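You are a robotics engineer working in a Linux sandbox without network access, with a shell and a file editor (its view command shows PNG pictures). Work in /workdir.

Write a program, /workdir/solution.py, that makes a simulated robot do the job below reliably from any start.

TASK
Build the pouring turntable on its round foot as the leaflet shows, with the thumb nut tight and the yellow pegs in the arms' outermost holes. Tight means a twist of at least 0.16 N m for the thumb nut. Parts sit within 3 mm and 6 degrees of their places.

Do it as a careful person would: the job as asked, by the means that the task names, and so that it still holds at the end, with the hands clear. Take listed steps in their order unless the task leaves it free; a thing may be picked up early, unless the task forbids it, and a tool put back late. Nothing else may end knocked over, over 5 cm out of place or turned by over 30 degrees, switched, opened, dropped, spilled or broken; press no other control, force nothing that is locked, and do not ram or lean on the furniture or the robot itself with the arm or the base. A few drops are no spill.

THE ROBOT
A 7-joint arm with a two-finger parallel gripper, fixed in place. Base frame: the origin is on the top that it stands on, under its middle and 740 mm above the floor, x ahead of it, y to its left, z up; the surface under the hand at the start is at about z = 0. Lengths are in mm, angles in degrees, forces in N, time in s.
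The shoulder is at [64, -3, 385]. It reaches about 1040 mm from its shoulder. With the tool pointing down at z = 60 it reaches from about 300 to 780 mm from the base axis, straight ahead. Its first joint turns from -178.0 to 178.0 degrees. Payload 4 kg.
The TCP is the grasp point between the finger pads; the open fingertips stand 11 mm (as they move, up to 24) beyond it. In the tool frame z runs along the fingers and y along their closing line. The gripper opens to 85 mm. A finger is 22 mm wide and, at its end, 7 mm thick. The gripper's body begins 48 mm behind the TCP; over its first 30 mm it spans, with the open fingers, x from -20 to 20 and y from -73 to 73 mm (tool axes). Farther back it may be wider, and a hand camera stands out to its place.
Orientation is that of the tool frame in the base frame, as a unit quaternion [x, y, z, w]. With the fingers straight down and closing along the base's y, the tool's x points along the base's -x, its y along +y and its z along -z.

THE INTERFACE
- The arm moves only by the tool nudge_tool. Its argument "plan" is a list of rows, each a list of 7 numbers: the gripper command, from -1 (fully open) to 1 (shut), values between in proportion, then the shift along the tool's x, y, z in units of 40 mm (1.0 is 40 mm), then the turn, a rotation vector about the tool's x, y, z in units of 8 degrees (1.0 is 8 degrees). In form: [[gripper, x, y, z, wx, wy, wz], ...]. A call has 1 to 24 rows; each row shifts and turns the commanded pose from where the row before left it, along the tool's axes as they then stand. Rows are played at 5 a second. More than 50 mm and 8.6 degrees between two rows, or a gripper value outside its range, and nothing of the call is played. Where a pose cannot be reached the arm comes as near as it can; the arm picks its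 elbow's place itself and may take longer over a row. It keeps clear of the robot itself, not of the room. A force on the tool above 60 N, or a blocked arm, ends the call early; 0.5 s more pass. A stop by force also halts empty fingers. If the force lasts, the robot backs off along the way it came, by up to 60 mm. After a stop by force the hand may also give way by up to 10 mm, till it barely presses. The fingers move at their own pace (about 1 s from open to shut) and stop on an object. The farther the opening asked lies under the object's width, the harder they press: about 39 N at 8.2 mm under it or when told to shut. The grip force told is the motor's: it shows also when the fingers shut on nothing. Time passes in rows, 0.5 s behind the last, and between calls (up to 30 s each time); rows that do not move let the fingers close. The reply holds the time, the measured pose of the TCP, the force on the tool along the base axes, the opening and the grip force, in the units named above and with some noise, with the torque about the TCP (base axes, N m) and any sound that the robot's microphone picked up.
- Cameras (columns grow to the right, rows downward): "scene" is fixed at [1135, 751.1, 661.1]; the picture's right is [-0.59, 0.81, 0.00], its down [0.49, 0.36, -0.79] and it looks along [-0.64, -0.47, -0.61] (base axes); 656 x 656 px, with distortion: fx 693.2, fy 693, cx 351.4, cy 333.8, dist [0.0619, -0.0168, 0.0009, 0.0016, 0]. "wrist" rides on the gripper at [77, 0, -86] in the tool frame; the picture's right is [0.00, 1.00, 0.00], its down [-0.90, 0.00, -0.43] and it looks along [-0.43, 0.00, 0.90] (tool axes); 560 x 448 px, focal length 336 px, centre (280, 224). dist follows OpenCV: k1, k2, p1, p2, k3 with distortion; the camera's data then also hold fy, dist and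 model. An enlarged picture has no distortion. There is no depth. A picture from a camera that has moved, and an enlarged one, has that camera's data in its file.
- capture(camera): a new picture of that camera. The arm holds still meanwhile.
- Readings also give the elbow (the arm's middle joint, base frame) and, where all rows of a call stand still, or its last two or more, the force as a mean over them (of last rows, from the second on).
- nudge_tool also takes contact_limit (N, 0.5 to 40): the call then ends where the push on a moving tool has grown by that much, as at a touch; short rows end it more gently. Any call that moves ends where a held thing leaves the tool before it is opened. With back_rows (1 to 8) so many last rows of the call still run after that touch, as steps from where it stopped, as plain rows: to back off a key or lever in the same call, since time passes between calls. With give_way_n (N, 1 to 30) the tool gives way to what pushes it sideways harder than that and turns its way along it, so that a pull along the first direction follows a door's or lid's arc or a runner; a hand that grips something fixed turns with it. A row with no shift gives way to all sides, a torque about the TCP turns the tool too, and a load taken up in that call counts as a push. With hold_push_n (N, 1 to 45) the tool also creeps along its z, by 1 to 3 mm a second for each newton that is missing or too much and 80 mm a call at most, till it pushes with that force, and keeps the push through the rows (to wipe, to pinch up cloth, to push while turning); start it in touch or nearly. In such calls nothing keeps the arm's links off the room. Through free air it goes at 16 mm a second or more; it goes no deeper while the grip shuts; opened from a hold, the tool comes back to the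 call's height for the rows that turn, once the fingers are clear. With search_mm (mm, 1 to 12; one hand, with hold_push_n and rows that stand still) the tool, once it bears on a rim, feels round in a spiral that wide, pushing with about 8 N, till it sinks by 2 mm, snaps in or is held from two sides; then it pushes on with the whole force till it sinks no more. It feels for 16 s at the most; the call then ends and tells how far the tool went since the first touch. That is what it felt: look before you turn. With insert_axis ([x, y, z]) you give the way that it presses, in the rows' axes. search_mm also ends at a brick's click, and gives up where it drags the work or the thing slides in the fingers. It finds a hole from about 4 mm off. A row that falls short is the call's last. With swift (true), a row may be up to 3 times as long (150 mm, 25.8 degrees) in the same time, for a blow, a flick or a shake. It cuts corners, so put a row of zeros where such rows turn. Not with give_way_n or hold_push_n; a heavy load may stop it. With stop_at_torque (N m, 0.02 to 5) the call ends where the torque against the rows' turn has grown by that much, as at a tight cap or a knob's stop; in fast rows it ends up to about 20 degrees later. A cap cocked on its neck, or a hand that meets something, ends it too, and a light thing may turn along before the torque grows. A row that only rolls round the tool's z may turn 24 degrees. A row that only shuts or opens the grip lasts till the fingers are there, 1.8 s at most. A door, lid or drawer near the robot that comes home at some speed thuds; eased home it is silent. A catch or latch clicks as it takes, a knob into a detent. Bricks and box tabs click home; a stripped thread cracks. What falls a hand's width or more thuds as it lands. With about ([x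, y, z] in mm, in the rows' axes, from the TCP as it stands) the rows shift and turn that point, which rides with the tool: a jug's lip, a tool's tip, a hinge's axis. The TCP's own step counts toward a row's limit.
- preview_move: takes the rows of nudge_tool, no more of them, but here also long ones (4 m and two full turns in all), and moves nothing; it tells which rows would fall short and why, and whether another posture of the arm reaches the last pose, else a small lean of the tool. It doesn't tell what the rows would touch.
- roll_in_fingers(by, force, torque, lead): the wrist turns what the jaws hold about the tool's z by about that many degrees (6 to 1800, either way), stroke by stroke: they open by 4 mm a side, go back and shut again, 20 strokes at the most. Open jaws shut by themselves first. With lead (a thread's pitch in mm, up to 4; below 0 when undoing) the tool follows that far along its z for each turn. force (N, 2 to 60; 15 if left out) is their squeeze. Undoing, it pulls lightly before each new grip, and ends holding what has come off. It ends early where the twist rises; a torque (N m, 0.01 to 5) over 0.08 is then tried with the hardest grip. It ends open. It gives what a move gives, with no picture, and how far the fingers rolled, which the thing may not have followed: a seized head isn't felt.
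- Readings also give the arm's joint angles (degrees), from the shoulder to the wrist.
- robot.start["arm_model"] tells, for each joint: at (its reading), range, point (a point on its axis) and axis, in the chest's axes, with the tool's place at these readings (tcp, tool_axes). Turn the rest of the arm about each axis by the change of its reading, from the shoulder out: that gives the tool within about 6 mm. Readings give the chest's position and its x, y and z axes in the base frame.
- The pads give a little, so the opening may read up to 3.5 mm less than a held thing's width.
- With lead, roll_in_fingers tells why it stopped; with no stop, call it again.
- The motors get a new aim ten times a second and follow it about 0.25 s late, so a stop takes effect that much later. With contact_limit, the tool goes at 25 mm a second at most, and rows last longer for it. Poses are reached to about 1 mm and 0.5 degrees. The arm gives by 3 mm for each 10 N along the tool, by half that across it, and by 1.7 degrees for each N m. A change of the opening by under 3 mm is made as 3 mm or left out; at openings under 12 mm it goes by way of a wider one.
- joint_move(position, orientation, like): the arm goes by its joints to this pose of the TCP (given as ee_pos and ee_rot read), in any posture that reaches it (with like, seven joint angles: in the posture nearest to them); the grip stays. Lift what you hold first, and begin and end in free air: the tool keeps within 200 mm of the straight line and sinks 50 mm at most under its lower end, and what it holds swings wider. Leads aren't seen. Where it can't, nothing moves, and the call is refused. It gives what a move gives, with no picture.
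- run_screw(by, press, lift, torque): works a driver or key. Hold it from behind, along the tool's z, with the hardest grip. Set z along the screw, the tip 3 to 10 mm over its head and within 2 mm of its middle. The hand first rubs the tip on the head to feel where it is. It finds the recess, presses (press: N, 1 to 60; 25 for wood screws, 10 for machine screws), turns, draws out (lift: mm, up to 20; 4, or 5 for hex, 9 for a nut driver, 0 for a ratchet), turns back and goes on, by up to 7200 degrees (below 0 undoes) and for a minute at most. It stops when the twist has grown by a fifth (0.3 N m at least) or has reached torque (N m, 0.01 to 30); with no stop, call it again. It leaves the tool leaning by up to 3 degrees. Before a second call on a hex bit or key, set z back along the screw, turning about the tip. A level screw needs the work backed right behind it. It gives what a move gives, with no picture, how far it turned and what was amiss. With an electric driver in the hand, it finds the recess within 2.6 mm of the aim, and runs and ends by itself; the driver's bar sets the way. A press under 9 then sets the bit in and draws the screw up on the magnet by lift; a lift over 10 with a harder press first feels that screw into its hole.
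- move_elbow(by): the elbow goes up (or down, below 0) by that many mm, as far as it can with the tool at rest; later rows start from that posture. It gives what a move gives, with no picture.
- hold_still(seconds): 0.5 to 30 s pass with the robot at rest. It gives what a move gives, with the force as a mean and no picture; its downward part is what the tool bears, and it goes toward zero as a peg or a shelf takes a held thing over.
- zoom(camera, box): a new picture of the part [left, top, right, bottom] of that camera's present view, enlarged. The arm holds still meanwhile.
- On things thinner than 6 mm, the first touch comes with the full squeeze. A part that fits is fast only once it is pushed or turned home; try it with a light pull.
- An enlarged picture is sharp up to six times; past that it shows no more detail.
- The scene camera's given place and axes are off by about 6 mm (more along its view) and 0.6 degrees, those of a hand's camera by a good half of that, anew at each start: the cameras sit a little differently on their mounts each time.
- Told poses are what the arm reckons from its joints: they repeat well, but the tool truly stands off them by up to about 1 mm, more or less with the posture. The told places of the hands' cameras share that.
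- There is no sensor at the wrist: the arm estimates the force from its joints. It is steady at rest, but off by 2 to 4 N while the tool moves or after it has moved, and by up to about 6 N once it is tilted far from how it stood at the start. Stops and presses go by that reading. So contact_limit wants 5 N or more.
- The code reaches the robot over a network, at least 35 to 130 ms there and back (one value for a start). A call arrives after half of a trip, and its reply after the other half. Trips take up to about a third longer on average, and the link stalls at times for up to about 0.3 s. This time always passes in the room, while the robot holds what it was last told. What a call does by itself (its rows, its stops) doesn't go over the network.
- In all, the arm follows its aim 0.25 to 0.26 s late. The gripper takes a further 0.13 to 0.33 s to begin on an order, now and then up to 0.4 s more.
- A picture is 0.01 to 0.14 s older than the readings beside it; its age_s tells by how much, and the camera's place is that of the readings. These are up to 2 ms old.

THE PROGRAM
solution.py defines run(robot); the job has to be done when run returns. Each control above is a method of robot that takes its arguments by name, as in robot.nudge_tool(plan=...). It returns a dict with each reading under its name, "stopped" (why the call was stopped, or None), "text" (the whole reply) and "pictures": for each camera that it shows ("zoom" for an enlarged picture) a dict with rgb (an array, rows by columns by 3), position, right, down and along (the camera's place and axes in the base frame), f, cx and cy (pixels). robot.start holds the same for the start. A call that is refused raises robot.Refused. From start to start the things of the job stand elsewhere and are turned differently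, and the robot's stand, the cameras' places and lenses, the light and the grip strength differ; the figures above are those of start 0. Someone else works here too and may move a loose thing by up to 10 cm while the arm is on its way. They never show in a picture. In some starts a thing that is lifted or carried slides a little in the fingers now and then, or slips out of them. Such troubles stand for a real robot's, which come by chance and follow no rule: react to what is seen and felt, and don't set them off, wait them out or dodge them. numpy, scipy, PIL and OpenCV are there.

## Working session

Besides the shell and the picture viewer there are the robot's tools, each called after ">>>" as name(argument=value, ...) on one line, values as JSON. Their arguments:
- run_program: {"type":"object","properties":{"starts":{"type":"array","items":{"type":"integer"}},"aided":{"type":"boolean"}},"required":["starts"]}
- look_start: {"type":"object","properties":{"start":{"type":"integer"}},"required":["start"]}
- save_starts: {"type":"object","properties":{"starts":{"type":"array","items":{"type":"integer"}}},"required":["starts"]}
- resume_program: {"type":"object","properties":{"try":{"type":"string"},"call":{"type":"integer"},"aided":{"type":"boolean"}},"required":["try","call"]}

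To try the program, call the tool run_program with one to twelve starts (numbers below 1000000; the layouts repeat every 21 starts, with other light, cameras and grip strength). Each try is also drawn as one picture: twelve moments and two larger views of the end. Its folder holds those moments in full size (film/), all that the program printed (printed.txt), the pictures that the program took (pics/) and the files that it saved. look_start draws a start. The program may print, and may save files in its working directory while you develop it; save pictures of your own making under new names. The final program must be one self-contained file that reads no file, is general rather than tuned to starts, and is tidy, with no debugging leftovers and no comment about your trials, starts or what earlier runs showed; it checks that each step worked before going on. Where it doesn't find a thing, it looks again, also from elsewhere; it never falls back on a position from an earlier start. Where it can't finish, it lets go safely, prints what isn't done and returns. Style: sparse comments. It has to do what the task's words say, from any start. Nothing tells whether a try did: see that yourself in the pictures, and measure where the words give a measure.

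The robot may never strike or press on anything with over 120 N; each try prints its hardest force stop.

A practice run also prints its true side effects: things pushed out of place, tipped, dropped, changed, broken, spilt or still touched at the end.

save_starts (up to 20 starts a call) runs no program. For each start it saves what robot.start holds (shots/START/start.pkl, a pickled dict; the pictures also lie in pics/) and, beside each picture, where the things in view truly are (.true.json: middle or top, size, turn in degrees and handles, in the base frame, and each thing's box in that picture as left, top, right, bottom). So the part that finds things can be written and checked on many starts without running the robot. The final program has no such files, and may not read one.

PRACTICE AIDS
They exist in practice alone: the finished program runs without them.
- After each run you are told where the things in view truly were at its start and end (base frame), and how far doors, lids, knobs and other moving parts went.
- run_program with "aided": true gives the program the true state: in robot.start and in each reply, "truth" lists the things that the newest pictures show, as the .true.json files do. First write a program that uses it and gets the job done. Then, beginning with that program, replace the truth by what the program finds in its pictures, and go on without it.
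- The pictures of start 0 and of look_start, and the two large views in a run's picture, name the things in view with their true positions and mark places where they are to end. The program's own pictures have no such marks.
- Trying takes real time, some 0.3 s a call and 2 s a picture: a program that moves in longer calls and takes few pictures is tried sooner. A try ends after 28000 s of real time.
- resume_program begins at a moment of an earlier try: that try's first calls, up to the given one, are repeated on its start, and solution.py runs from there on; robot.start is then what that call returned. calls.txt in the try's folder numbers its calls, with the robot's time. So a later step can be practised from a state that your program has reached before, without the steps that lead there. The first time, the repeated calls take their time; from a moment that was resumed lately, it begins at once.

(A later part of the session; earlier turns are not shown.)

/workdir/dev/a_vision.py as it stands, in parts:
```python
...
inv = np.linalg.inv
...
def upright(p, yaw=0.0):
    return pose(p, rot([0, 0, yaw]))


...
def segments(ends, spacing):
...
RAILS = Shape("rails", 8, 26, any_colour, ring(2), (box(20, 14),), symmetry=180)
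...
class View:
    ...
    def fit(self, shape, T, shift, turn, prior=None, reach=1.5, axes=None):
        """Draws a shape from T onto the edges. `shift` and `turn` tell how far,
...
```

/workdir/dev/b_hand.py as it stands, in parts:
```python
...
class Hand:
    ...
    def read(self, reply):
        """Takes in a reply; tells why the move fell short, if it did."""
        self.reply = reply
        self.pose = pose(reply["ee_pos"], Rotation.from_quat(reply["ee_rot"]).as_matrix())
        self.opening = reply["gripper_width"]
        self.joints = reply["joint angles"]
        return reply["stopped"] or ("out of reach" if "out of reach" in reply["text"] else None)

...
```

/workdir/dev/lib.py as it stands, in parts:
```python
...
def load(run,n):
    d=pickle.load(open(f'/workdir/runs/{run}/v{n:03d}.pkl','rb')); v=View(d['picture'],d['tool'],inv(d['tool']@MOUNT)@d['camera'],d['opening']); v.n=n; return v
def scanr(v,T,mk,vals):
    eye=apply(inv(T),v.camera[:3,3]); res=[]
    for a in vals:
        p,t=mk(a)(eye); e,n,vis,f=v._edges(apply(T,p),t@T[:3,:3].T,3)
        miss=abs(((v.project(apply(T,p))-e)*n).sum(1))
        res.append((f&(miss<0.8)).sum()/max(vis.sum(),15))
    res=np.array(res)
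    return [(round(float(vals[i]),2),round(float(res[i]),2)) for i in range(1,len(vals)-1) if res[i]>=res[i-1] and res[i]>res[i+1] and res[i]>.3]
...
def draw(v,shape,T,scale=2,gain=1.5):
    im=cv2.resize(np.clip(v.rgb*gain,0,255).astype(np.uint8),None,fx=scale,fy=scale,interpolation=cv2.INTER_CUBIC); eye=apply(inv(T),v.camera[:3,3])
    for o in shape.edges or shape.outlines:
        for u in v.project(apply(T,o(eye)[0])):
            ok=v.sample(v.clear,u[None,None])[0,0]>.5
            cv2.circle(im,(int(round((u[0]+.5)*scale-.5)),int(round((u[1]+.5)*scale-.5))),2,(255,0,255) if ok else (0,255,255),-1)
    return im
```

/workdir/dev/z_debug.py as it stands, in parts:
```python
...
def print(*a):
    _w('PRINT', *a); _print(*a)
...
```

View /tmp/m.png

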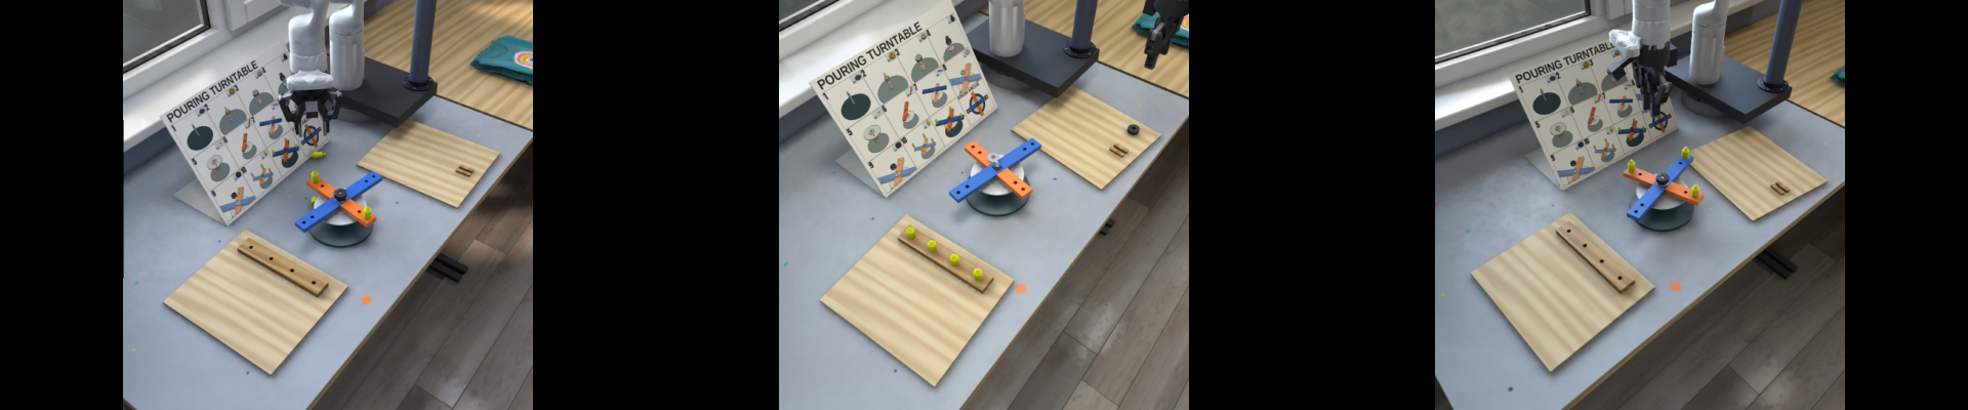

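```bash
cd /workdir; python3 - <<'E'
import json,glob
for s in range(20):
    th=json.load(open(glob.glob(f'/workdir/shots/{s}/pics/*scene.true.json')[0]))['things']
    F=[t for t in th if t['name']=='turntable foot'][0]
    if s==0: print([t['name'] for t in th])
    print(s,F['centre'][:2],[(t['centre'],t['size'],t['yaw'],t['tilt']) for t in th if 'leaf' in t['name']], [(t['centre'][:2],t['size'][:2],t['yaw']) for t in th if 'board' in t['name']])
E
grep -n -E 'PRINT|\* picked' runs/013_start5/log.txt | tail -22 | cut -c1-160 | head -8; awk '/picked steel washer/{c++} c==1' runs/013_start5/log.txt | head -30 | cut -c1-220
```

```text
['turntable foot', 'brass spacer', 'thrust bearing', 'turntable hub', 'drip guard', 'short turntable arm', 'long turntable arm', 'steel washer', 'canvas peg', 'canvas peg', 'canvas peg', 'canvas peg', 'thumb nut', 'parts board']
0 [437.0, 211.0] [] [([174.0, 299.0], [260.0, 300.0], 171.0)]
1 [451.0, 271.0] [] [([117.0, 319.0], [260.0, 300.0], -178.0)]
2 [410.0, 261.0] [([466.0, -66.0, 133.0], [420.0, 193.0, 265.0], 174.0, 0)] [([739.0, 249.0], [260.0, 300.0], -173.0)]
3 [479.0, 218.0] [] [([161.0, 303.0], [260.0, 300.0], 171.0)]
4 [401.0, 225.0] [([459.0, -76.0, 133.0], [420.0, 193.0, 265.0], 177.0, 0)] []
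5 [424.0, 251.0] [] [([126.0, 316.0], [260.0, 300.0], 173.0)]
6 [468.0, 261.0] [] [([187.0, 311.0], [260.0, 300.0], 172.0)]
7 [420.0, 227.0] [([443.0, -47.0, 133.0], [420.0, 193.0, 265.0], -175.0, 0)] [([755.0, 261.0], [260.0, 300.0], 173.0)]
8 [426.0, 190.0] [([476.0, -32.0, 133.0], [420.0, 193.0, 265.0], -177.0, 0)] []
9 [412.0, 269.0] [([467.0, 0.0, 133.0], [420.0, 193.0, 265.0], -177.0, 0)] [([136.0, 307.0], [260.0, 300.0], 171.0), ([739.0, 315.0], [260.0, 300.0], -180.0)]
10 [469.0, 253.0] [] [([137.0, 308.0], [260.0, 300.0], 171.0)]
11 [405.0, 224.0] [([495.0, -26.0, 133.0], [420.0, 193.0, 265.0], 175.0, 0)] [([742.0, 321.0], [260.0, 300.0], -175.0)]
12 [436.0, 264.0] [([435.0, -65.0, 133.0], [420.0, 193.0, 265.0], -174.0, 0)] []
13 [462.0, 256.0] [([445.0, -62.0, 133.0], [420.0, 193.0, 265.0], -178.0, 0)] []
14 [413.0, 251.0] [([408.0, -50.0, 133.0], [420.0, 193.0, 265.0], -178.0, 0)] [([153.0, 316.0], [260.0, 300.0], -180.0), ([749.0, 256.0], [260.0, 300.0], 176.0)]
15 [466.0, 225.0] [([493.0, -71.0, 133.0], [420.0, 193.0, 265.0], -165.0, 0)] [([773.0, 280.0], [260.0, 300.0], -170.0)]
16 [447.0, 201.0] [([455.0, -40.0, 133.0], [420.0, 193.0, 265.0], -175.0, 0)] [([742.0, 268.0], [260.0, 300.0], -172.0)]
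17 [435.0, 223.0] [([428.0, -75.0, 133.0], [420.0, 193.0, 265.0], -174.0, 0)] [([730.0, 255.0], [260.0, 300.0], -170.0), ([184.0, 322.0], [260.0, 300.0], -179.0)]
18 [413.0, 253.0] [([382.0, -41.0, 133.0], [420.0, 193.0, 265.0], -172.0, 0)] []
19 [434.0, 231.0] [([416.0, -70.0, 133.0], [420.0, 193.0, 265.0], -167.0, 0)] [([740.0, 276.0], [260.0, 300.0], -173.0), ([124.0, 312.0], [260.0, 300.0], 180.0)]
53:* picked brass spacer 23.2 [-0.21 -0.3   0.34] lean 0.0 bend 19.2 part [222.5 405.4  21. ]
97:* picked thrust bearing 33.9 [ 0.1  -0.11  0.4 ] lean 0.5 bend 9.5 part [214.3 335.9  19.9]
141:* picked hub 17.9 [-0.16  0.14 -0.58] lean 8.5 bend 9.4 part [203.8 246.7  45.9]
185:* picked drip guard 39.5 [ 0.52 -0.11  0.41] lean 9.5 bend 9.7 part [ 75.3 267.2  23. ]
265:* picked short arm 32.8 [-0.64 -0.22 -0.15] lean 8.0 bend 64.3 part [755.8 341.9  20.9]
325:* picked long arm 31.9 [ 0.02 -0.16  0.95] lean 2.5 bend 69.2 part [741.8 288.3  20.9]
375:* picked steel washer 28.3 [0.54 1.19 0.34] lean 0.0 bend 18.5 part [136.8 420.9  19.9]
378:PRINT steel washer: the hand did not get there (stopped in row 15: the held thing left the tool; the commanded pose is now the measured one)
* picked steel washer 28.3 [0.54 1.19 0.34] lean 0.0 bend 18.5 part [136.8 420.9  19.9]
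  >> t 242.0 [137.0, 421.4, 70.3] yaw -6 F [0.0, 0.1, -0.7] w 28.3 j [92, 48, 19, 111, -33, 26, -55] 
  >> t 245.4 [412.0, 226.6, 141.1] yaw 65 F [0.1, -0.5, 0.2] w 0.0 j [35, 37, 4, 111, -5, 31, 37] !! ['stopped in row 15: the held thing left the tool; the commanded pose is now the measured one']
PRINT steel washer: the hand did not get there (stopped in row 15: the held thing left the tool; the commanded pose is now the measured one)
  >> t 247.0 [412.2, 226.5, 141.2] yaw 65 F [0.5, -0.4, -1.1] w 40.0 j [35, 37, 4, 111, -5, 31, 37] 
  >> t 248.0 [411.9, 226.4, 175.3] yaw 65 F [-0.9, -0.8, -1.0] w 40.0 j [36, 33, 5, 110, -4, 36, 36] 
  >> t 250.4 [559.4, 319.4, 324.5] yaw 90 F [-0.2, -0.8, -0.1] w 85.1 j [31, 42, -1, 58, 0, 78, 56] 
  [v51 t=250.4 real=249 off=[ 0.76 -0.07 -0.03] noise=0.060 light=183]
  >> t 253.5 [230.5, 340.3, 326.1] yaw 90 F [0.4, 0.3, 0.6] w 85.1 j [57, 15, -7, 104, 2, 60, 24] 
  [v52 t=253.5 real=251 off=[ 0.89 -0.01  0.11] noise=0.069 light=203]
    scan v51 steel washer: [374. 188.  20.]@0=0.63 [545.  -2.  20.]@0=0.36
    scan v52 steel washer: [446. 187.  20.]@0=0.65 [ 51. 415.  20.]@0=0.54
  >> t 258.2 [445.8, 187.5, 174.9] yaw -34 F [0.3, -0.4, 0.1] w 60.5 j [41, 35, 23, 108, -21, 40, -39] 
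  [v53 t=258.2 real=254 off=[ 1.27 -0.09 -0.17] noise=0.037 light=127]
    scan v53 steel washer: [432. 174.  20.]@0=0.09
    scan v53 steel washer: [446. 178.  12.]@0=0.09
    scan v53 steel washer: [429. 177.   3.]@0=0.09
    scan v53 steel washer: [435. 174.  23.]@0=0.09
  >> t 260.6 [374.8, 188.7, 174.7] yaw 1 F [-0.3, -0.5, 0.3] w 60.5 j [40, 29, 13, 119, -13, 32, -16] 
  [v54 t=260.6 real=256 off=[ 1.45 -0.07  0.03] noise=0.027 light=165]
    scan v54 steel washer: [359. 187.  20.]@0=0.10
    scan v54 steel washer: [359. 196.  12.]@0=0.11
    scan v54 steel washer: [357. 196.   3.]@0=0.12
    scan v54 steel washer: [360. 187.  23.]@0=0.10
  >> t 265.1 [50.4, 414.0, 94.8] yaw 91 F [0.4, -1.0, 0.4] w 60.5 j [87, 43, -5, 112, 9, 24, -8] 
  [v55 t=265.1 real=259 off=[1.14 0.06 0.06] noise=0.033 light=212]
    scan v55 steel washer: [ 62. 418.  20.]@0=0.10
    scan v55 steel washer: [ 53. 427.  12.]@0=0.09
    scan v55 steel washer: [ 52. 423.   3.]@0=0.09
    scan v55 steel washer: [ 55. 430.  23.]@0=0.09
```

```bash
cd /workdir; awk '/placed peg/{c++} c>=4' runs/013_start6/log.txt | grep -v '>>' | head -60 | cut -c1-260; echo; awk '/placed peg/{c++} c>=5' runs/013_start1/log.txt | grep -v '>>' | head -40 | cut -c1-260
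```

```text
* placed peg [ 0.38  1.24 -3.77] 0.12 [0.31 0.   0.17 0.  ]
    scan v38 peg: [690. 188.  56.]@0=0.86 [688. 249.  56.]@0=0.76 [686. 308.  56.]@0=0.75 [684. 369.  56.]@0=0.70 [400. -20.  56.]@0=0.13 [680. 205.  56.]@0=0.09 [478.  19.  56.]@0=0.07 [385.  -3.  56.]@0=0.07
    scan v39 peg: [378.  46.  56.]@0=0.16 [320.  34.  56.]@0=0.14 [358. -15.  56.]@0=0.10 [413.  -3.  56.]@0=0.08 [260.  -2.  56.]@0=0.04 [300.  39.  56.]@0=0.03 [436. -20.  56.]@0=0.03 [214.  38.  56.]@0=0.02
  [v86 t=646.3 real=745 off=[0.25 0.95 0.14] noise=0.079 light=152]
  [v87 t=649.5 real=747 off=[0.17 1.13 0.16] noise=0.081 light=155]
    scan v86 peg: [318. 145.  56.]@0=0.49 [466. 168.  56.]@0=0.42 [406. 108.  56.]@0=0.13 [400. -18.  56.]@0=0.13 [380.  -1.  56.]@0=0.08 [478.  19.  56.]@0=0.08 [330. 163.  56.]@0=0.06 [470.  56.  56.]@0=0.04
    scan v87 peg: [371. 112.  56.]@0=0.58 [302. 160.  56.]@0=0.27 [428. 197.  56.]@0=0.20 [362. 131.  56.]@0=0.17 [294. 142.  56.]@0=0.17 [402. 199.  56.]@0=0.16 [378.  47.  56.]@0=0.15 [320.  35.  56.]@0=0.13
    scan v86 fallen peg: [307. 136.  18.]@62=0.79 [458. 150.  18.]@-111=0.55
    scan v87 fallen peg: [377. 101.  18.]@118=0.84 [300. 128.  18.]@-111=0.79
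  [v88 t=658.1 real=753 off=[0.7  0.31 0.06] noise=0.044 light=135]
    scan v88 fallen peg: [382.  93.  18.]@118=0.78
    fit v88 fallen peg: [380.68  95.03  11.  ] yaw 118.0 tilt 0.0 score 0.93 [0.93]
    fit v88 fallen peg: [380.26  95.69   9.01] yaw 118.2 tilt 0.0 score 0.92 [0.92]
  [v89 t=661.8 real=757 off=[0.73 0.68 0.21] noise=0.049 light=134]
    scan v89 fallen peg: [380.  96.   9.]@118=0.75
    fit v89 fallen peg: [380.78  94.51  10.58] yaw 118.2 tilt 0.0 score 0.86 [0.86]
    fit v89 fallen peg: [380.21  95.33   9.01] yaw 118.3 tilt 0.0 score 0.86 [0.86]
PRINT peg: the hand did not get there (stopped in row 3: the force on the tool changed by as much as was asked; the commanded pose now lies on the row's line, as far along as the tool got)
  [v90 t=674.5 real=765 off=[ 0.39  1.01 -0.1 ] noise=0.080 light=148]
    scan v90 crossed arms: [466. 261.  87.]@168=0.74
    fit v90 crossed arms: [467.04 261.59  87.81] yaw 169.2 tilt 0.1 score 0.90 [0.77 0.92 1.  ]
  [v91 t=677.9 real=768 off=[0.37 0.96 0.32] noise=0.080 light=160]
  [v92 t=681.1 real=770 off=[0.36 1.14 0.14] noise=0.079 light=149]
    scan v91 peg: [318. 144.  56.]@0=0.50 [466. 168.  56.]@0=0.41 [402. 106.  56.]@0=0.13 [401. -33.  56.]@0=0.12 [330. 162.  56.]@0=0.09 [380. -17.  56.]@0=0.07 [478.   4.  56.]@0=0.07 [444.  -4.  56.]@0=0.04
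    scan v92 peg: [372. 112.  56.]@0=0.58 [299. 146.  56.]@0=0.28 [362. 129.  56.]@0=0.24 [428. 197.  56.]@0=0.17 [378.  33.  56.]@0=0.15 [402. 200.  56.]@0=0.13 [426. 165.  56.]@0=0.13 [320.  21.  56.]@0=0.13
    scan v91 fallen peg: [308. 136.  18.]@62=0.77 [458. 150.  18.]@-111=0.55
    scan v92 fallen peg: [377.  99.  18.]@118=0.88 [425. 181.  18.]@173=0.80
  [v93 t=689.6 real=776 off=[ 0.31  0.66 -0.11] noise=0.041 light=148]
    scan v93 fallen peg: [382.  93.  18.]@118=0.83
    fit v93 fallen peg: [380.77  95.27  10.99] yaw 118.0 tilt 0.0 score 0.93 [0.93]
    fit v93 fallen peg: [380.29  96.25   9.01] yaw 118.5 tilt 0.0 score 0.93 [0.93]
  [v94 t=693.2 real=779 off=[ 0.66  0.95 -0.01] noise=0.047 light=129]
    scan v94 fallen peg: [380.  96.   9.]@119=0.77
    fit v94 fallen peg: [380.73  94.52  10.61] yaw 118.2 tilt 0.0 score 0.87 [0.87]
    fit v94 fallen peg: [380.21  95.25   9.01] yaw 118.2 tilt 0.0 score 0.84 [0.84]
PRINT peg: the hand did not get there (stopped in row 3: the force on the tool changed by as much as was asked; the commanded pose now lies on the row's line, as far along as the tool got)
  [v95 t=706.1 real=787 off=[0.52 1.11 0.19] noise=0.079 light=136]
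    scan v95 crossed arms: [466. 261.  87.]@169=0.76
    fit v95 crossed arms: [467.05 261.67  87.69] yaw 169.2 tilt 0.1 score 0.87 [0.73 0.89 1.  ]
  [v96 t=709.4 real=790 off=[0.51 0.97 0.1 ] noise=0.078 light=147]
  [v97 t=712.6 real=792 off=[0.54 0.99 0.03] noise=0.078 light=140]
    scan v96 peg: [318. 146.  56.]@0=0.47 [465. 168.  56.]@0=0.38 [401. -37.  56.]@0=0.13 [329. 162.  56.]@0=0.10 [400. 108.  56.]@0=0.09 [478.  -2.  56.]@0=0.08 [381. -21.  56.]@0=0.07 [445.  -8.  56.]@0=0.05
    scan v97 peg: [371. 113.  56.]@0=0.58 [302. 159.  56.]@0=0.25 [424. 196.  56.]@0=0.16 [293. 140.  56.]@0=0.16 [378.  28.  56.]@0=0.15 [363. 131.  56.]@0=0.14 [320.  18.  56.]@0=0.14 [401. 199.  56.]@0=0.13
    scan v96 fallen peg: [307. 136.  18.]@62=0.79 [458. 150.  18.]@-111=0.51
    scan v97 fallen peg: [377. 100.  18.]@118=0.87 [300. 128.  18.]@-111=0.80
  [v98 t=721.0 real=797 off=[ 0.34  0.87 -0.09] noise=0.041 light=147]
    scan v98 fallen peg: [382.  93.  18.]@118=0.84
    fit v98 fallen peg: [380.68  94.97  11.13] yaw 118.0 tilt 0.0 score 0.94 [0.94]
    fit v98 fallen peg: [380.23  95.69   9.01] yaw 118.2 tilt 0.0 score 0.91 [0.91]
  [v99 t=724.5 real=801 off=[0.27 0.55 0.01] noise=0.046 light=130]
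    scan v99 fallen peg: [380.  96.   9.]@118=0.77
    fit v99 fallen peg: [380.72  94.92  10.61] yaw 118.5 tilt 0.0 score 0.91 [0.91]
    fit v99 fallen peg: [380.31  95.73   9.02] yaw 118.7 tilt 0.0 score 0.87 [0.87]
* picked fallen peg 17.5 [0.66 0.08 4.48] lean 12.5 bend 9.4 part [380.3  95.7  13.5]
* set down peg [ 0.27 -0.34  4.4 ] [263.2 410.1  22.4]
  [v100 t=757.6 real=821 off=[0.37 0.76 0.22] noise=0.043 light=196]
    scan v100 fallen peg: [286. 398.  18.]@-30=0.69
    fit v100 fallen peg: [285.85 398.73  19.76] yaw -29.0 tilt 0.0 score 0.95 [0.95]
    fit v100 fallen peg: [286.29 398.42  17.99] yaw -28.9 tilt 0.0 score 0.96 [0.96]
* picked fallen peg 17.5 [ 0.21 -0.02 -2.51] lean 50.0 bend 53.0 part [286.3 398.4  17.7]

* placed peg [ 1.01 -0.9   1.08] 0.99 [1.   1.   0.95 1.  ]
    scan v84 peg: [417. 143.  56.]@0=0.75 [428. 160.  56.]@0=0.29 [488. 120.  56.]@0=0.26 [408. -29.  56.]@0=0.11 [508. 132.  56.]@0=0.08 [388. -13.  56.]@0=0.06 [310.  89.  56.]@0=0.05 [299. 105.  56.]@0=0.05
    scan v85 peg: [424. 200.  56.]@0=0.29 [284.  92.  56.]@0=0.28 [483. 143.  56.]@0=0.20 [383.  35.  56.]@0=0.15 [271. 111.  56.]@0=0.10 [406. 193.  56.]@0=0.08 [475. 161.  56.]@0=0.08 [325.  25.  56.]@0=0.07
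  [v95 t=689.1 real=821 off=[-0.81 -0.39  0.08] noise=0.062 light=183]
  [v96 t=692.2 real=823 off=[-0.97 -0.56  0.05] noise=0.077 light=169]
    scan v95 peg: [415. 143.  56.]@0=0.73 [451. 351.  56.]@0=0.55 [426. 160.  56.]@0=0.27 [408. -28.  56.]@0=0.11 [392. -14.  56.]@0=0.06 [310.  92.  56.]@0=0.05 [484.   6.  56.]@0=0.04 [456. 192.  56.]@0=0.03
    scan v96 peg: [285.  91.  56.]@0=0.37 [514. 344.  56.]@0=0.31 [425. 199.  56.]@0=0.31 [482. 144.  56.]@0=0.21 [497. 355.  56.]@0=0.18 [383.  36.  56.]@0=0.15 [270. 111.  56.]@0=0.10 [407. 193.  56.]@0=0.09
    scan v95 fallen peg: [407. 130.  18.]@-118=0.71 [434. 345.  18.]@-159=0.42
    scan v96 fallen peg: [280.  77.  18.]@138=0.75 [528. 340.  18.]@173=0.69
  [v97 t=697.1 real=827 off=[-0.5  -0.57 -0.02] noise=0.081 light=188]
  [v98 t=700.2 real=829 off=[-0.45 -0.28 -0.23] noise=0.080 light=164]
  [v99 t=702.7 real=830 off=[-0.7  -0.35  0.19] noise=0.080 light=159]
    scan v97 peg: [452. 184.  56.]@0=0.65 [393. 157.  56.]@0=0.59 [426. 366.  56.]@0=0.50 [410. 167.  56.]@0=0.23 [316.  85.  56.]@0=0.21 [468. 196.  56.]@0=0.17 [445. 367.  56.]@0=0.07 [321. -11.  56.]@0=0.06
    scan v98 peg: [478. 330.  56.]@0=0.71 [448. 123.  56.]@0=0.58 [297.  97.  56.]@0=0.22 [448. 149.  56.]@0=0.19 [383.  34.  56.]@0=0.11 [425. 197.  56.]@0=0.10 [285. 116.  56.]@0=0.09 [467. 346.  56.]@0=0.05
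    scan v99 peg: [498. 131.  56.]@0=0.50 [279.  95.  56.]@0=0.35 [416. 199.  56.]@0=0.34 [478. 152.  56.]@0=0.23 [264. 111.  56.]@0=0.17 [512. 117.  56.]@0=0.13 [383.  37.  56.]@0=0.12 [507. 349.  56.]@0=0.11
    scan v97 fallen peg: [381. 151.  18.]@35=0.74 [446. 184.  18.]@42=0.71
    scan v98 fallen peg: [450. 109.  18.]@-76=0.75 [283.  76.  18.]@138=0.67
    scan v99 fallen peg: [518. 110.  18.]@138=0.77 [279.  77.  18.]@138=0.73
  [v100 t=708.5 real=836 off=[-0.65 -0.48  0.14] noise=0.039 light=138]
    scan v100 fallen peg: [446. 178.  18.]@-101=0.22
    fit v100 fallen peg: [445.06 177.56  15.23] yaw -101.9 tilt 0.0 score 0.39 [0.39]
    scan v100 fallen peg: [444. 178.   9.]@-103=0.25
    fit v100 fallen peg: [444.12 177.79   9.97] yaw -102.4 tilt 0.0 score 0.30 [0.3]
    scan v100 fallen peg: [449. 180.  29.]@-101=0.18
  [v101 t=718.4 real=846 off=[-0.55 -0.75  0.13] noise=0.065 light=114]
    scan v101 peg: [455. 164.  56.]@0=0.00
    scan v101 peg: [456. 180.  53.]@0=0.00
    scan v101 peg: [465. 199.  44.]@0=0.00
    scan v101 peg: [457. 152.  64.]@0=0.01
  [v102 t=721.6 real=848 off=[-0.59 -0.31  0.46] noise=0.084 light=176]
  [v103 t=728.7 real=852 off=[-0.96 -0.37 -0.19] noise=0.064 light=170]
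  [v104 t=732.5 real=854 off=[-0.48 -0.34  0.03] noise=0.083 light=172]
    scan v102 peg: [412. 198.  56.]@0=0.73 [441. 404.  56.]@0=0.56 [451. 386.  56.]@0=0.34 [450. 168.  56.]@0=0.27 [306.  72.  56.]@0=0.17 [412.  -3.  56.]@0=0.17 [322.  61.  56.]@0=0.09 [453. 189.  56.]@0=0.07
    scan v103 peg: [477. 159.  56.]@0=0.72 [508. 364.  56.]@0=0.64 [287.  80.  56.]@0=0.35 [423. 190.  56.]@0=0.34 [461. 172.  56.]@0=0.17 [489. 363.  56.]@0=0.15 [322.  27.  56.]@0=0.10 [272.  93.  56.]@0=0.10
    scan v104 peg: [281.  93.  56.]@0=0.23 [268. 109.  56.]@0=0.13 [333.  23.  56.]@0=0.08 [307.  31.  56.]@0=0.01 [-39. 391.  56.]@0=0.01 [261.  74.  56.]@0=0.00 [361. 356.  56.]@0=0.00 [320. 102.  56.]@0=0.00
    scan v102 fallen peg: [287.  70.  18.]@138=0.81 [434. 417.  18.]@-69=0.73
    scan v103 fallen peg: [279.  76.  18.]@138=0.84 [435. 183.  18.]@42=0.80
    scan v104 fallen peg: [281.  77.  18.]@138=0.75 [297.  66.  18.]@-21=0.30
  [v105 t=738.2 real=859 off=[-0.57 -0.25  0.07] noise=0.037 light=151]
    scan v105 fallen peg: [418. 172.  18.]@45=0.27
```

```bash
cd /workdir; python3 - <<'E'
exec(open('/workdir/dev/lib.py').read())
ims=[]
for run,n in (('013_start1',97),('013_start1',103),('013_start1',100),('013_start1',105),('013_start5',51),('013_start5',52)):
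    v=load(run,n); ims.append(v.rgb.astype(np.uint8))
Image.fromarray(np.vstack([np.hstack(ims[:3]),np.hstack(ims[3:])])).save('/tmp/m.png')
E
```

```text
(no output)
```

View /tmp/m.png

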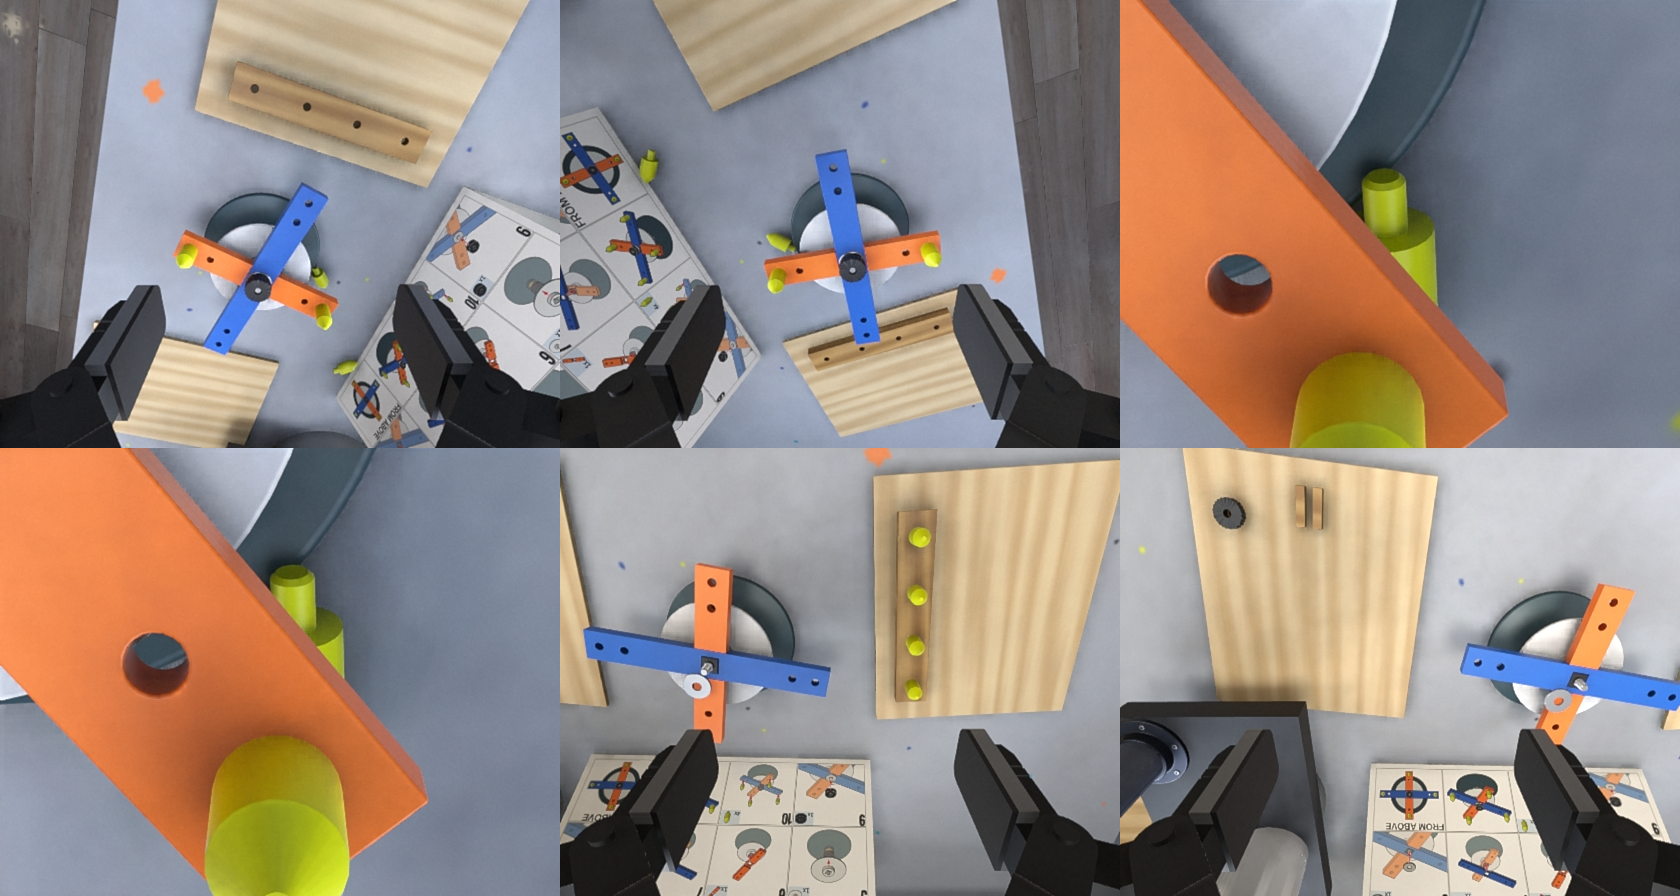

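```bash
cd /workdir; grep -h -B12 'picked steel washer' runs/013_start{0,1,5,6}/log.txt | grep -E 'rails|fit v|picked' | cut -c1-150; python3 - <<'E'
exec(open('/workdir/dev/lib.py').read())
ims=[]
for run in ('013_start0','013_start1','013_start5','013_start6','013_start7','013_start15'):
    L=open(f'/workdir/runs/{run}/log.txt').read()
    m=re.search(r'fit v(\d+) steel washer: \[([^\]]*)\][^\n]*\n\s+scan v\d+ rails: \[.*?\]@(\S+)=',L)
    v=load(run,int(m[1])); p=np.array([float(x) for x in m[2].split()]); T=upright(p-[0,0,3],float(m[3]))
    R=v.fit(RAILS,T,(3,3,0),(0,0,5)); T2=R.pose
    seg=lambda y:(lambda eye:segments([[(-19,y,0),(-10,y,0)],[(10,y,0),(19,y,0)]],.4))
    print(run,(inv(T2)@T)[:3,3],R.score,scanr(v,T2,seg,np.arange(-18,18,.1)))
    ims.append(draw(v,RAILS,T2,1,1))
Image.fromarray(np.vstack([np.hstack(ims[:3]),np.hstack(ims[3:])])).save('/tmp/m.png')
E
```

```text
    fit v51 steel washer: [187.25 403.55  20.06] yaw -0.0 tilt 0.0 score 0.85 [1.   0.84 0.72]
    scan v51 rails: [188. 404.  17.]@81=0.55
    fit v52 steel washer: [187.65 403.63  20.47] yaw -0.0 tilt 0.0 score 0.98 [1.   1.   0.93]
    fit v52 steel washer: [187.49 403.65  20.15] yaw -0.0 tilt 0.0 score 0.98 [1.   1.   0.95]
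* picked steel washer 28.3 [-0.29 -0.15  0.33] lean 0.0 bend 17.8 part [187.5 403.7  20.1]
    fit v46 steel washer: [110.4  423.96  20.04] yaw -0.0 tilt 0.0 score 0.91 [1.   0.88 0.85]
    scan v46 rails: [110. 424.  17.]@-87=0.55
    fit v47 steel washer: [111.1  423.96  21.1 ] yaw -0.0 tilt 0.0 score 0.97 [1.   0.98 0.93]
    fit v47 steel washer: [110.63 423.95  20.07] yaw -0.0 tilt 0.0 score 0.94 [1.   0.91 0.92]
* picked steel washer 28.4 [0.47 0.25 0.11] lean 0.0 bend 18.4 part [110.6 423.9  20.1]
    fit v49 steel washer: [136.67 420.75  19.99] yaw 0.0 tilt 0.0 score 0.91 [1.   1.   0.72]
    scan v49 rails: [137. 421.  17.]@84=0.56
    fit v50 steel washer: [136.71 420.91  19.84] yaw 0.0 tilt 0.0 score 0.97 [1.   1.   0.92]
    fit v50 steel washer: [136.76 420.91  19.94] yaw 0.0 tilt 0.0 score 0.97 [1.   1.   0.92]
* picked steel washer 28.3 [0.54 1.19 0.34] lean 0.0 bend 18.5 part [136.8 420.9  19.9]
    fit v54 steel washer: [199.92 415.02  20.04] yaw -0.0 tilt 0.0 score 0.93 [1.   0.84 0.95]
    scan v54 rails: [200. 415.  17.]@82=0.55
    fit v55 steel washer: [200.97 414.73  21.45] yaw -0.0 tilt 0.0 score 0.99 [1.   0.99 0.98]
    fit v55 steel washer: [200.39 414.81  20.05] yaw -0.0 tilt 0.0 score 0.77 [0.74 0.66 0.92]
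* picked steel washer 28.3 [0.01 0.19 0.43] lean 0.0 bend 20.0 part [200.4 414.8  20. ]
013_start0 [-0.22  0.05  0.  ] 0.7033898305084746 [(-14.0, 1.0), (-13.6, 0.98), (-13.1, 0.91), (-4.4, 0.5), (-4.0, 0.45), (3.5, 0.32), (3.9, 0.41), (4.3, 0.5), (12.8, 0.32), (13.3, 0.61), (13.7, 0.82), (14.0, 0.86)]
013_start1 [ 0.17 -0.12 -0.  ] 0.6610169491525424 [(-15.6, 0.41), (-14.1, 0.95), (-13.7, 0.73), (-13.4, 0.55), (-4.8, 0.36), (-4.4, 0.36), (-4.0, 0.39), (4.0, 0.52), (13.6, 0.95), (14.0, 1.0), (14.7, 0.39)]
013_start5 [-0.46 -0.01  0.  ] 0.5932203389830508 [(-15.8, 0.34), (-14.6, 0.43), (-14.0, 1.0), (-13.6, 0.86), (-4.0, 0.48), (3.9, 0.43), (4.3, 0.43), (4.6, 0.52), (12.6, 0.32), (12.9, 0.41), (13.2, 0.61), (13.7, 0.77), (14.0, 0.52), (14.7, 0.32), (15.1, 0.32)]
013_start6 [-0.18  0.06 -0.  ] 0.7033898305084746 [(-14.7, 0.36), (-14.0, 1.0), (-13.6, 1.0), (-4.0, 0.45), (3.4, 0.36), (4.0, 0.43), (4.4, 0.48), (4.8, 0.34), (13.2, 0.59), (13.4, 0.34), (13.7, 0.57), (14.1, 0.8), (14.6, 0.32)]
013_start7 [0.35 0.08 0.  ] 0.652542372881356 [(-14.7, 0.36), (-14.0, 0.98), (-13.5, 0.84), (-12.9, 0.91), (-4.0, 0.52), (13.3, 0.55), (13.6, 0.5), (13.9, 0.82)]
013_start15 [-0.37 -0.    0.  ] 0.5932203389830508 [(-14.0, 0.82), (-13.6, 0.89), (-4.0, 0.36), (3.8, 0.48), (4.3, 0.5), (13.5, 0.66), (13.8, 0.8)]
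```

View /tmp/m.png

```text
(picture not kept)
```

```bash
cd /workdir; diff dev_bak2/a_vision.py dev/a_vision.py | head -80; diff dev_bak2/c_job.py dev/c_job.py; grep -n -B3 -A6 'picked steel washer' runs/013_start0/log.txt | cut -c1-200; grep -c . runs/013_start0/calls.txt; head -5 runs/013_start0/calls.txt | cut -c1-200
```

```text
117a118,133
> def cone(tip, base, height):
>     """What shows of a cone's base circle, with the lines where its side turns out of sight."""
>     slope = (base - tip) / height
>     points, tangents = ring(base, -height)(np.zeros(3))
> 
>     def outline(eye):
>         limit = (tip - slope * eye[2]) / max(norm(eye[:2]), 1e-6)
>         if limit < -0.99:
>             return points, tangents
>         shows = points @ heading(bearing(eye)) > limit * base
>         sides = [heading(bearing(eye) + s * np.degrees(np.arccos(min(limit, 1)))) for s in (1, -1)]
>         lines = segments([[tip * s, base * s - [0, 0, height]] for s in sides], 0.8)
>         return np.vstack([points[shows], lines[0]]), np.vstack([tangents[shows], lines[1]])
>     return outline
> 
> 
239c255
<             (ring(9, -11, side=-1), ring(9, -33, side=1), ring(2), flanks(9, -11, -33)), width=18, grip=29)
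---
>             (cone(2, 9, 11), ring(9, -33, side=1), ring(2), flanks(9, -11, -33)), width=18, grip=29)
276c292
<     """A picture from the wrist camera, with the camera's pose."""
---
>     """A picture from the wrist camera, with the poses of the tool and the camera."""
278,280c294,296
<     def __init__(self, picture, camera, opening):
<         self.picture = picture
<         self.camera = camera
---
>     def __init__(self, picture, tool, mount_error, opening):
>         self.tool = tool
>         self.camera = tool @ MOUNT @ mount_error
294,295d309
<         tool = told_camera(self.picture) @ inv(MOUNT)
<         tool[:3, 3] += self.camera[:3, 3] - self.picture["position"]
299,300c313,314
<                        for x in (reach, -reach) for y in (half + 1, half + out)]
<             hull = cv2.convexHull(self.project(apply(tool, corners)).astype(np.int32))
---
>                        for x in (reach, -reach) for y in (half - 1, half + out)]
>             hull = cv2.convexHull(self.project(apply(self.tool, corners)).astype(np.int32))
37c37
<             v = apply(inv(view.told @ pose(x[:3], rot(x[3:6]))), x[6:])
---
>             v = apply(inv(view.tool @ MOUNT @ pose(x[:3], rot(x[3:6]))), x[6:])
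45c45
<             view.camera = view.told @ pose(x[:3], rot(x[3:6]))
---
>             view.camera = view.tool @ MOUNT @ pose(x[:3], rot(x[3:6]))
171c171
<             view.camera = view.told @ self.hand.mount_error
---
>             view.camera = view.tool @ MOUNT @ self.hand.mount_error
415-  >> t 255.2 [187.4, 403.4, 36.3] yaw -9 F [0.4, -1.9, 2.1] w 40.3 j [95, 56, 34, 112, -61, 32, -26] 
416-  >> t 256.2 [187.2, 403.3, 40.9] yaw -9 F [0.5, -0.7, 1.8] w 40.1 j [95, 55, 34, 112, -61, 32, -26] 
417-  >> t 257.6 [187.2, 403.5, 41.0] yaw -9 F [0.2, -1.8, 0.1] w 28.3 j [96, 56, 35, 111, -60, 33, -27] 
418:* picked steel washer 28.3 [-0.29 -0.15  0.33] lean 0.0 bend 17.8 part [187.5 403.7  20.1]
419-  >> t 258.9 [187.3, 403.7, 71.4] yaw -9 F [1.1, -1.0, 0.8] w 28.3 j [98, 52, 39, 112, -56, 36, -30] 
420-  >> t 262.7 [423.1, 188.5, 143.0] yaw 59 F [1.3, -0.3, -0.1] w 28.3 j [46, 38, 26, 114, -29, 33, 59] 
421-  [v53 t=262.7 real=274 off=[0.95 0.24 0.31] noise=0.053 light=123]
422-    scan v53 steel washer: [423. 189. 122.]@68=0.81
423-    fit v53 steel washer: [423.31 188.66 122.13] yaw 68.0 tilt 0.2 score 0.92 [1.   0.89 0.88]
424-    fit v53 steel washer: [423.31 188.66 122.13] yaw 68.0 tilt 0.2 score 0.92 [1.   0.89 0.88]
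278
1 3.6 s nudge_tool
2 3.6 s capture
3 6.6 s nudge_tool
4 6.7 s capture
5 9.3 s nudge_tool
```

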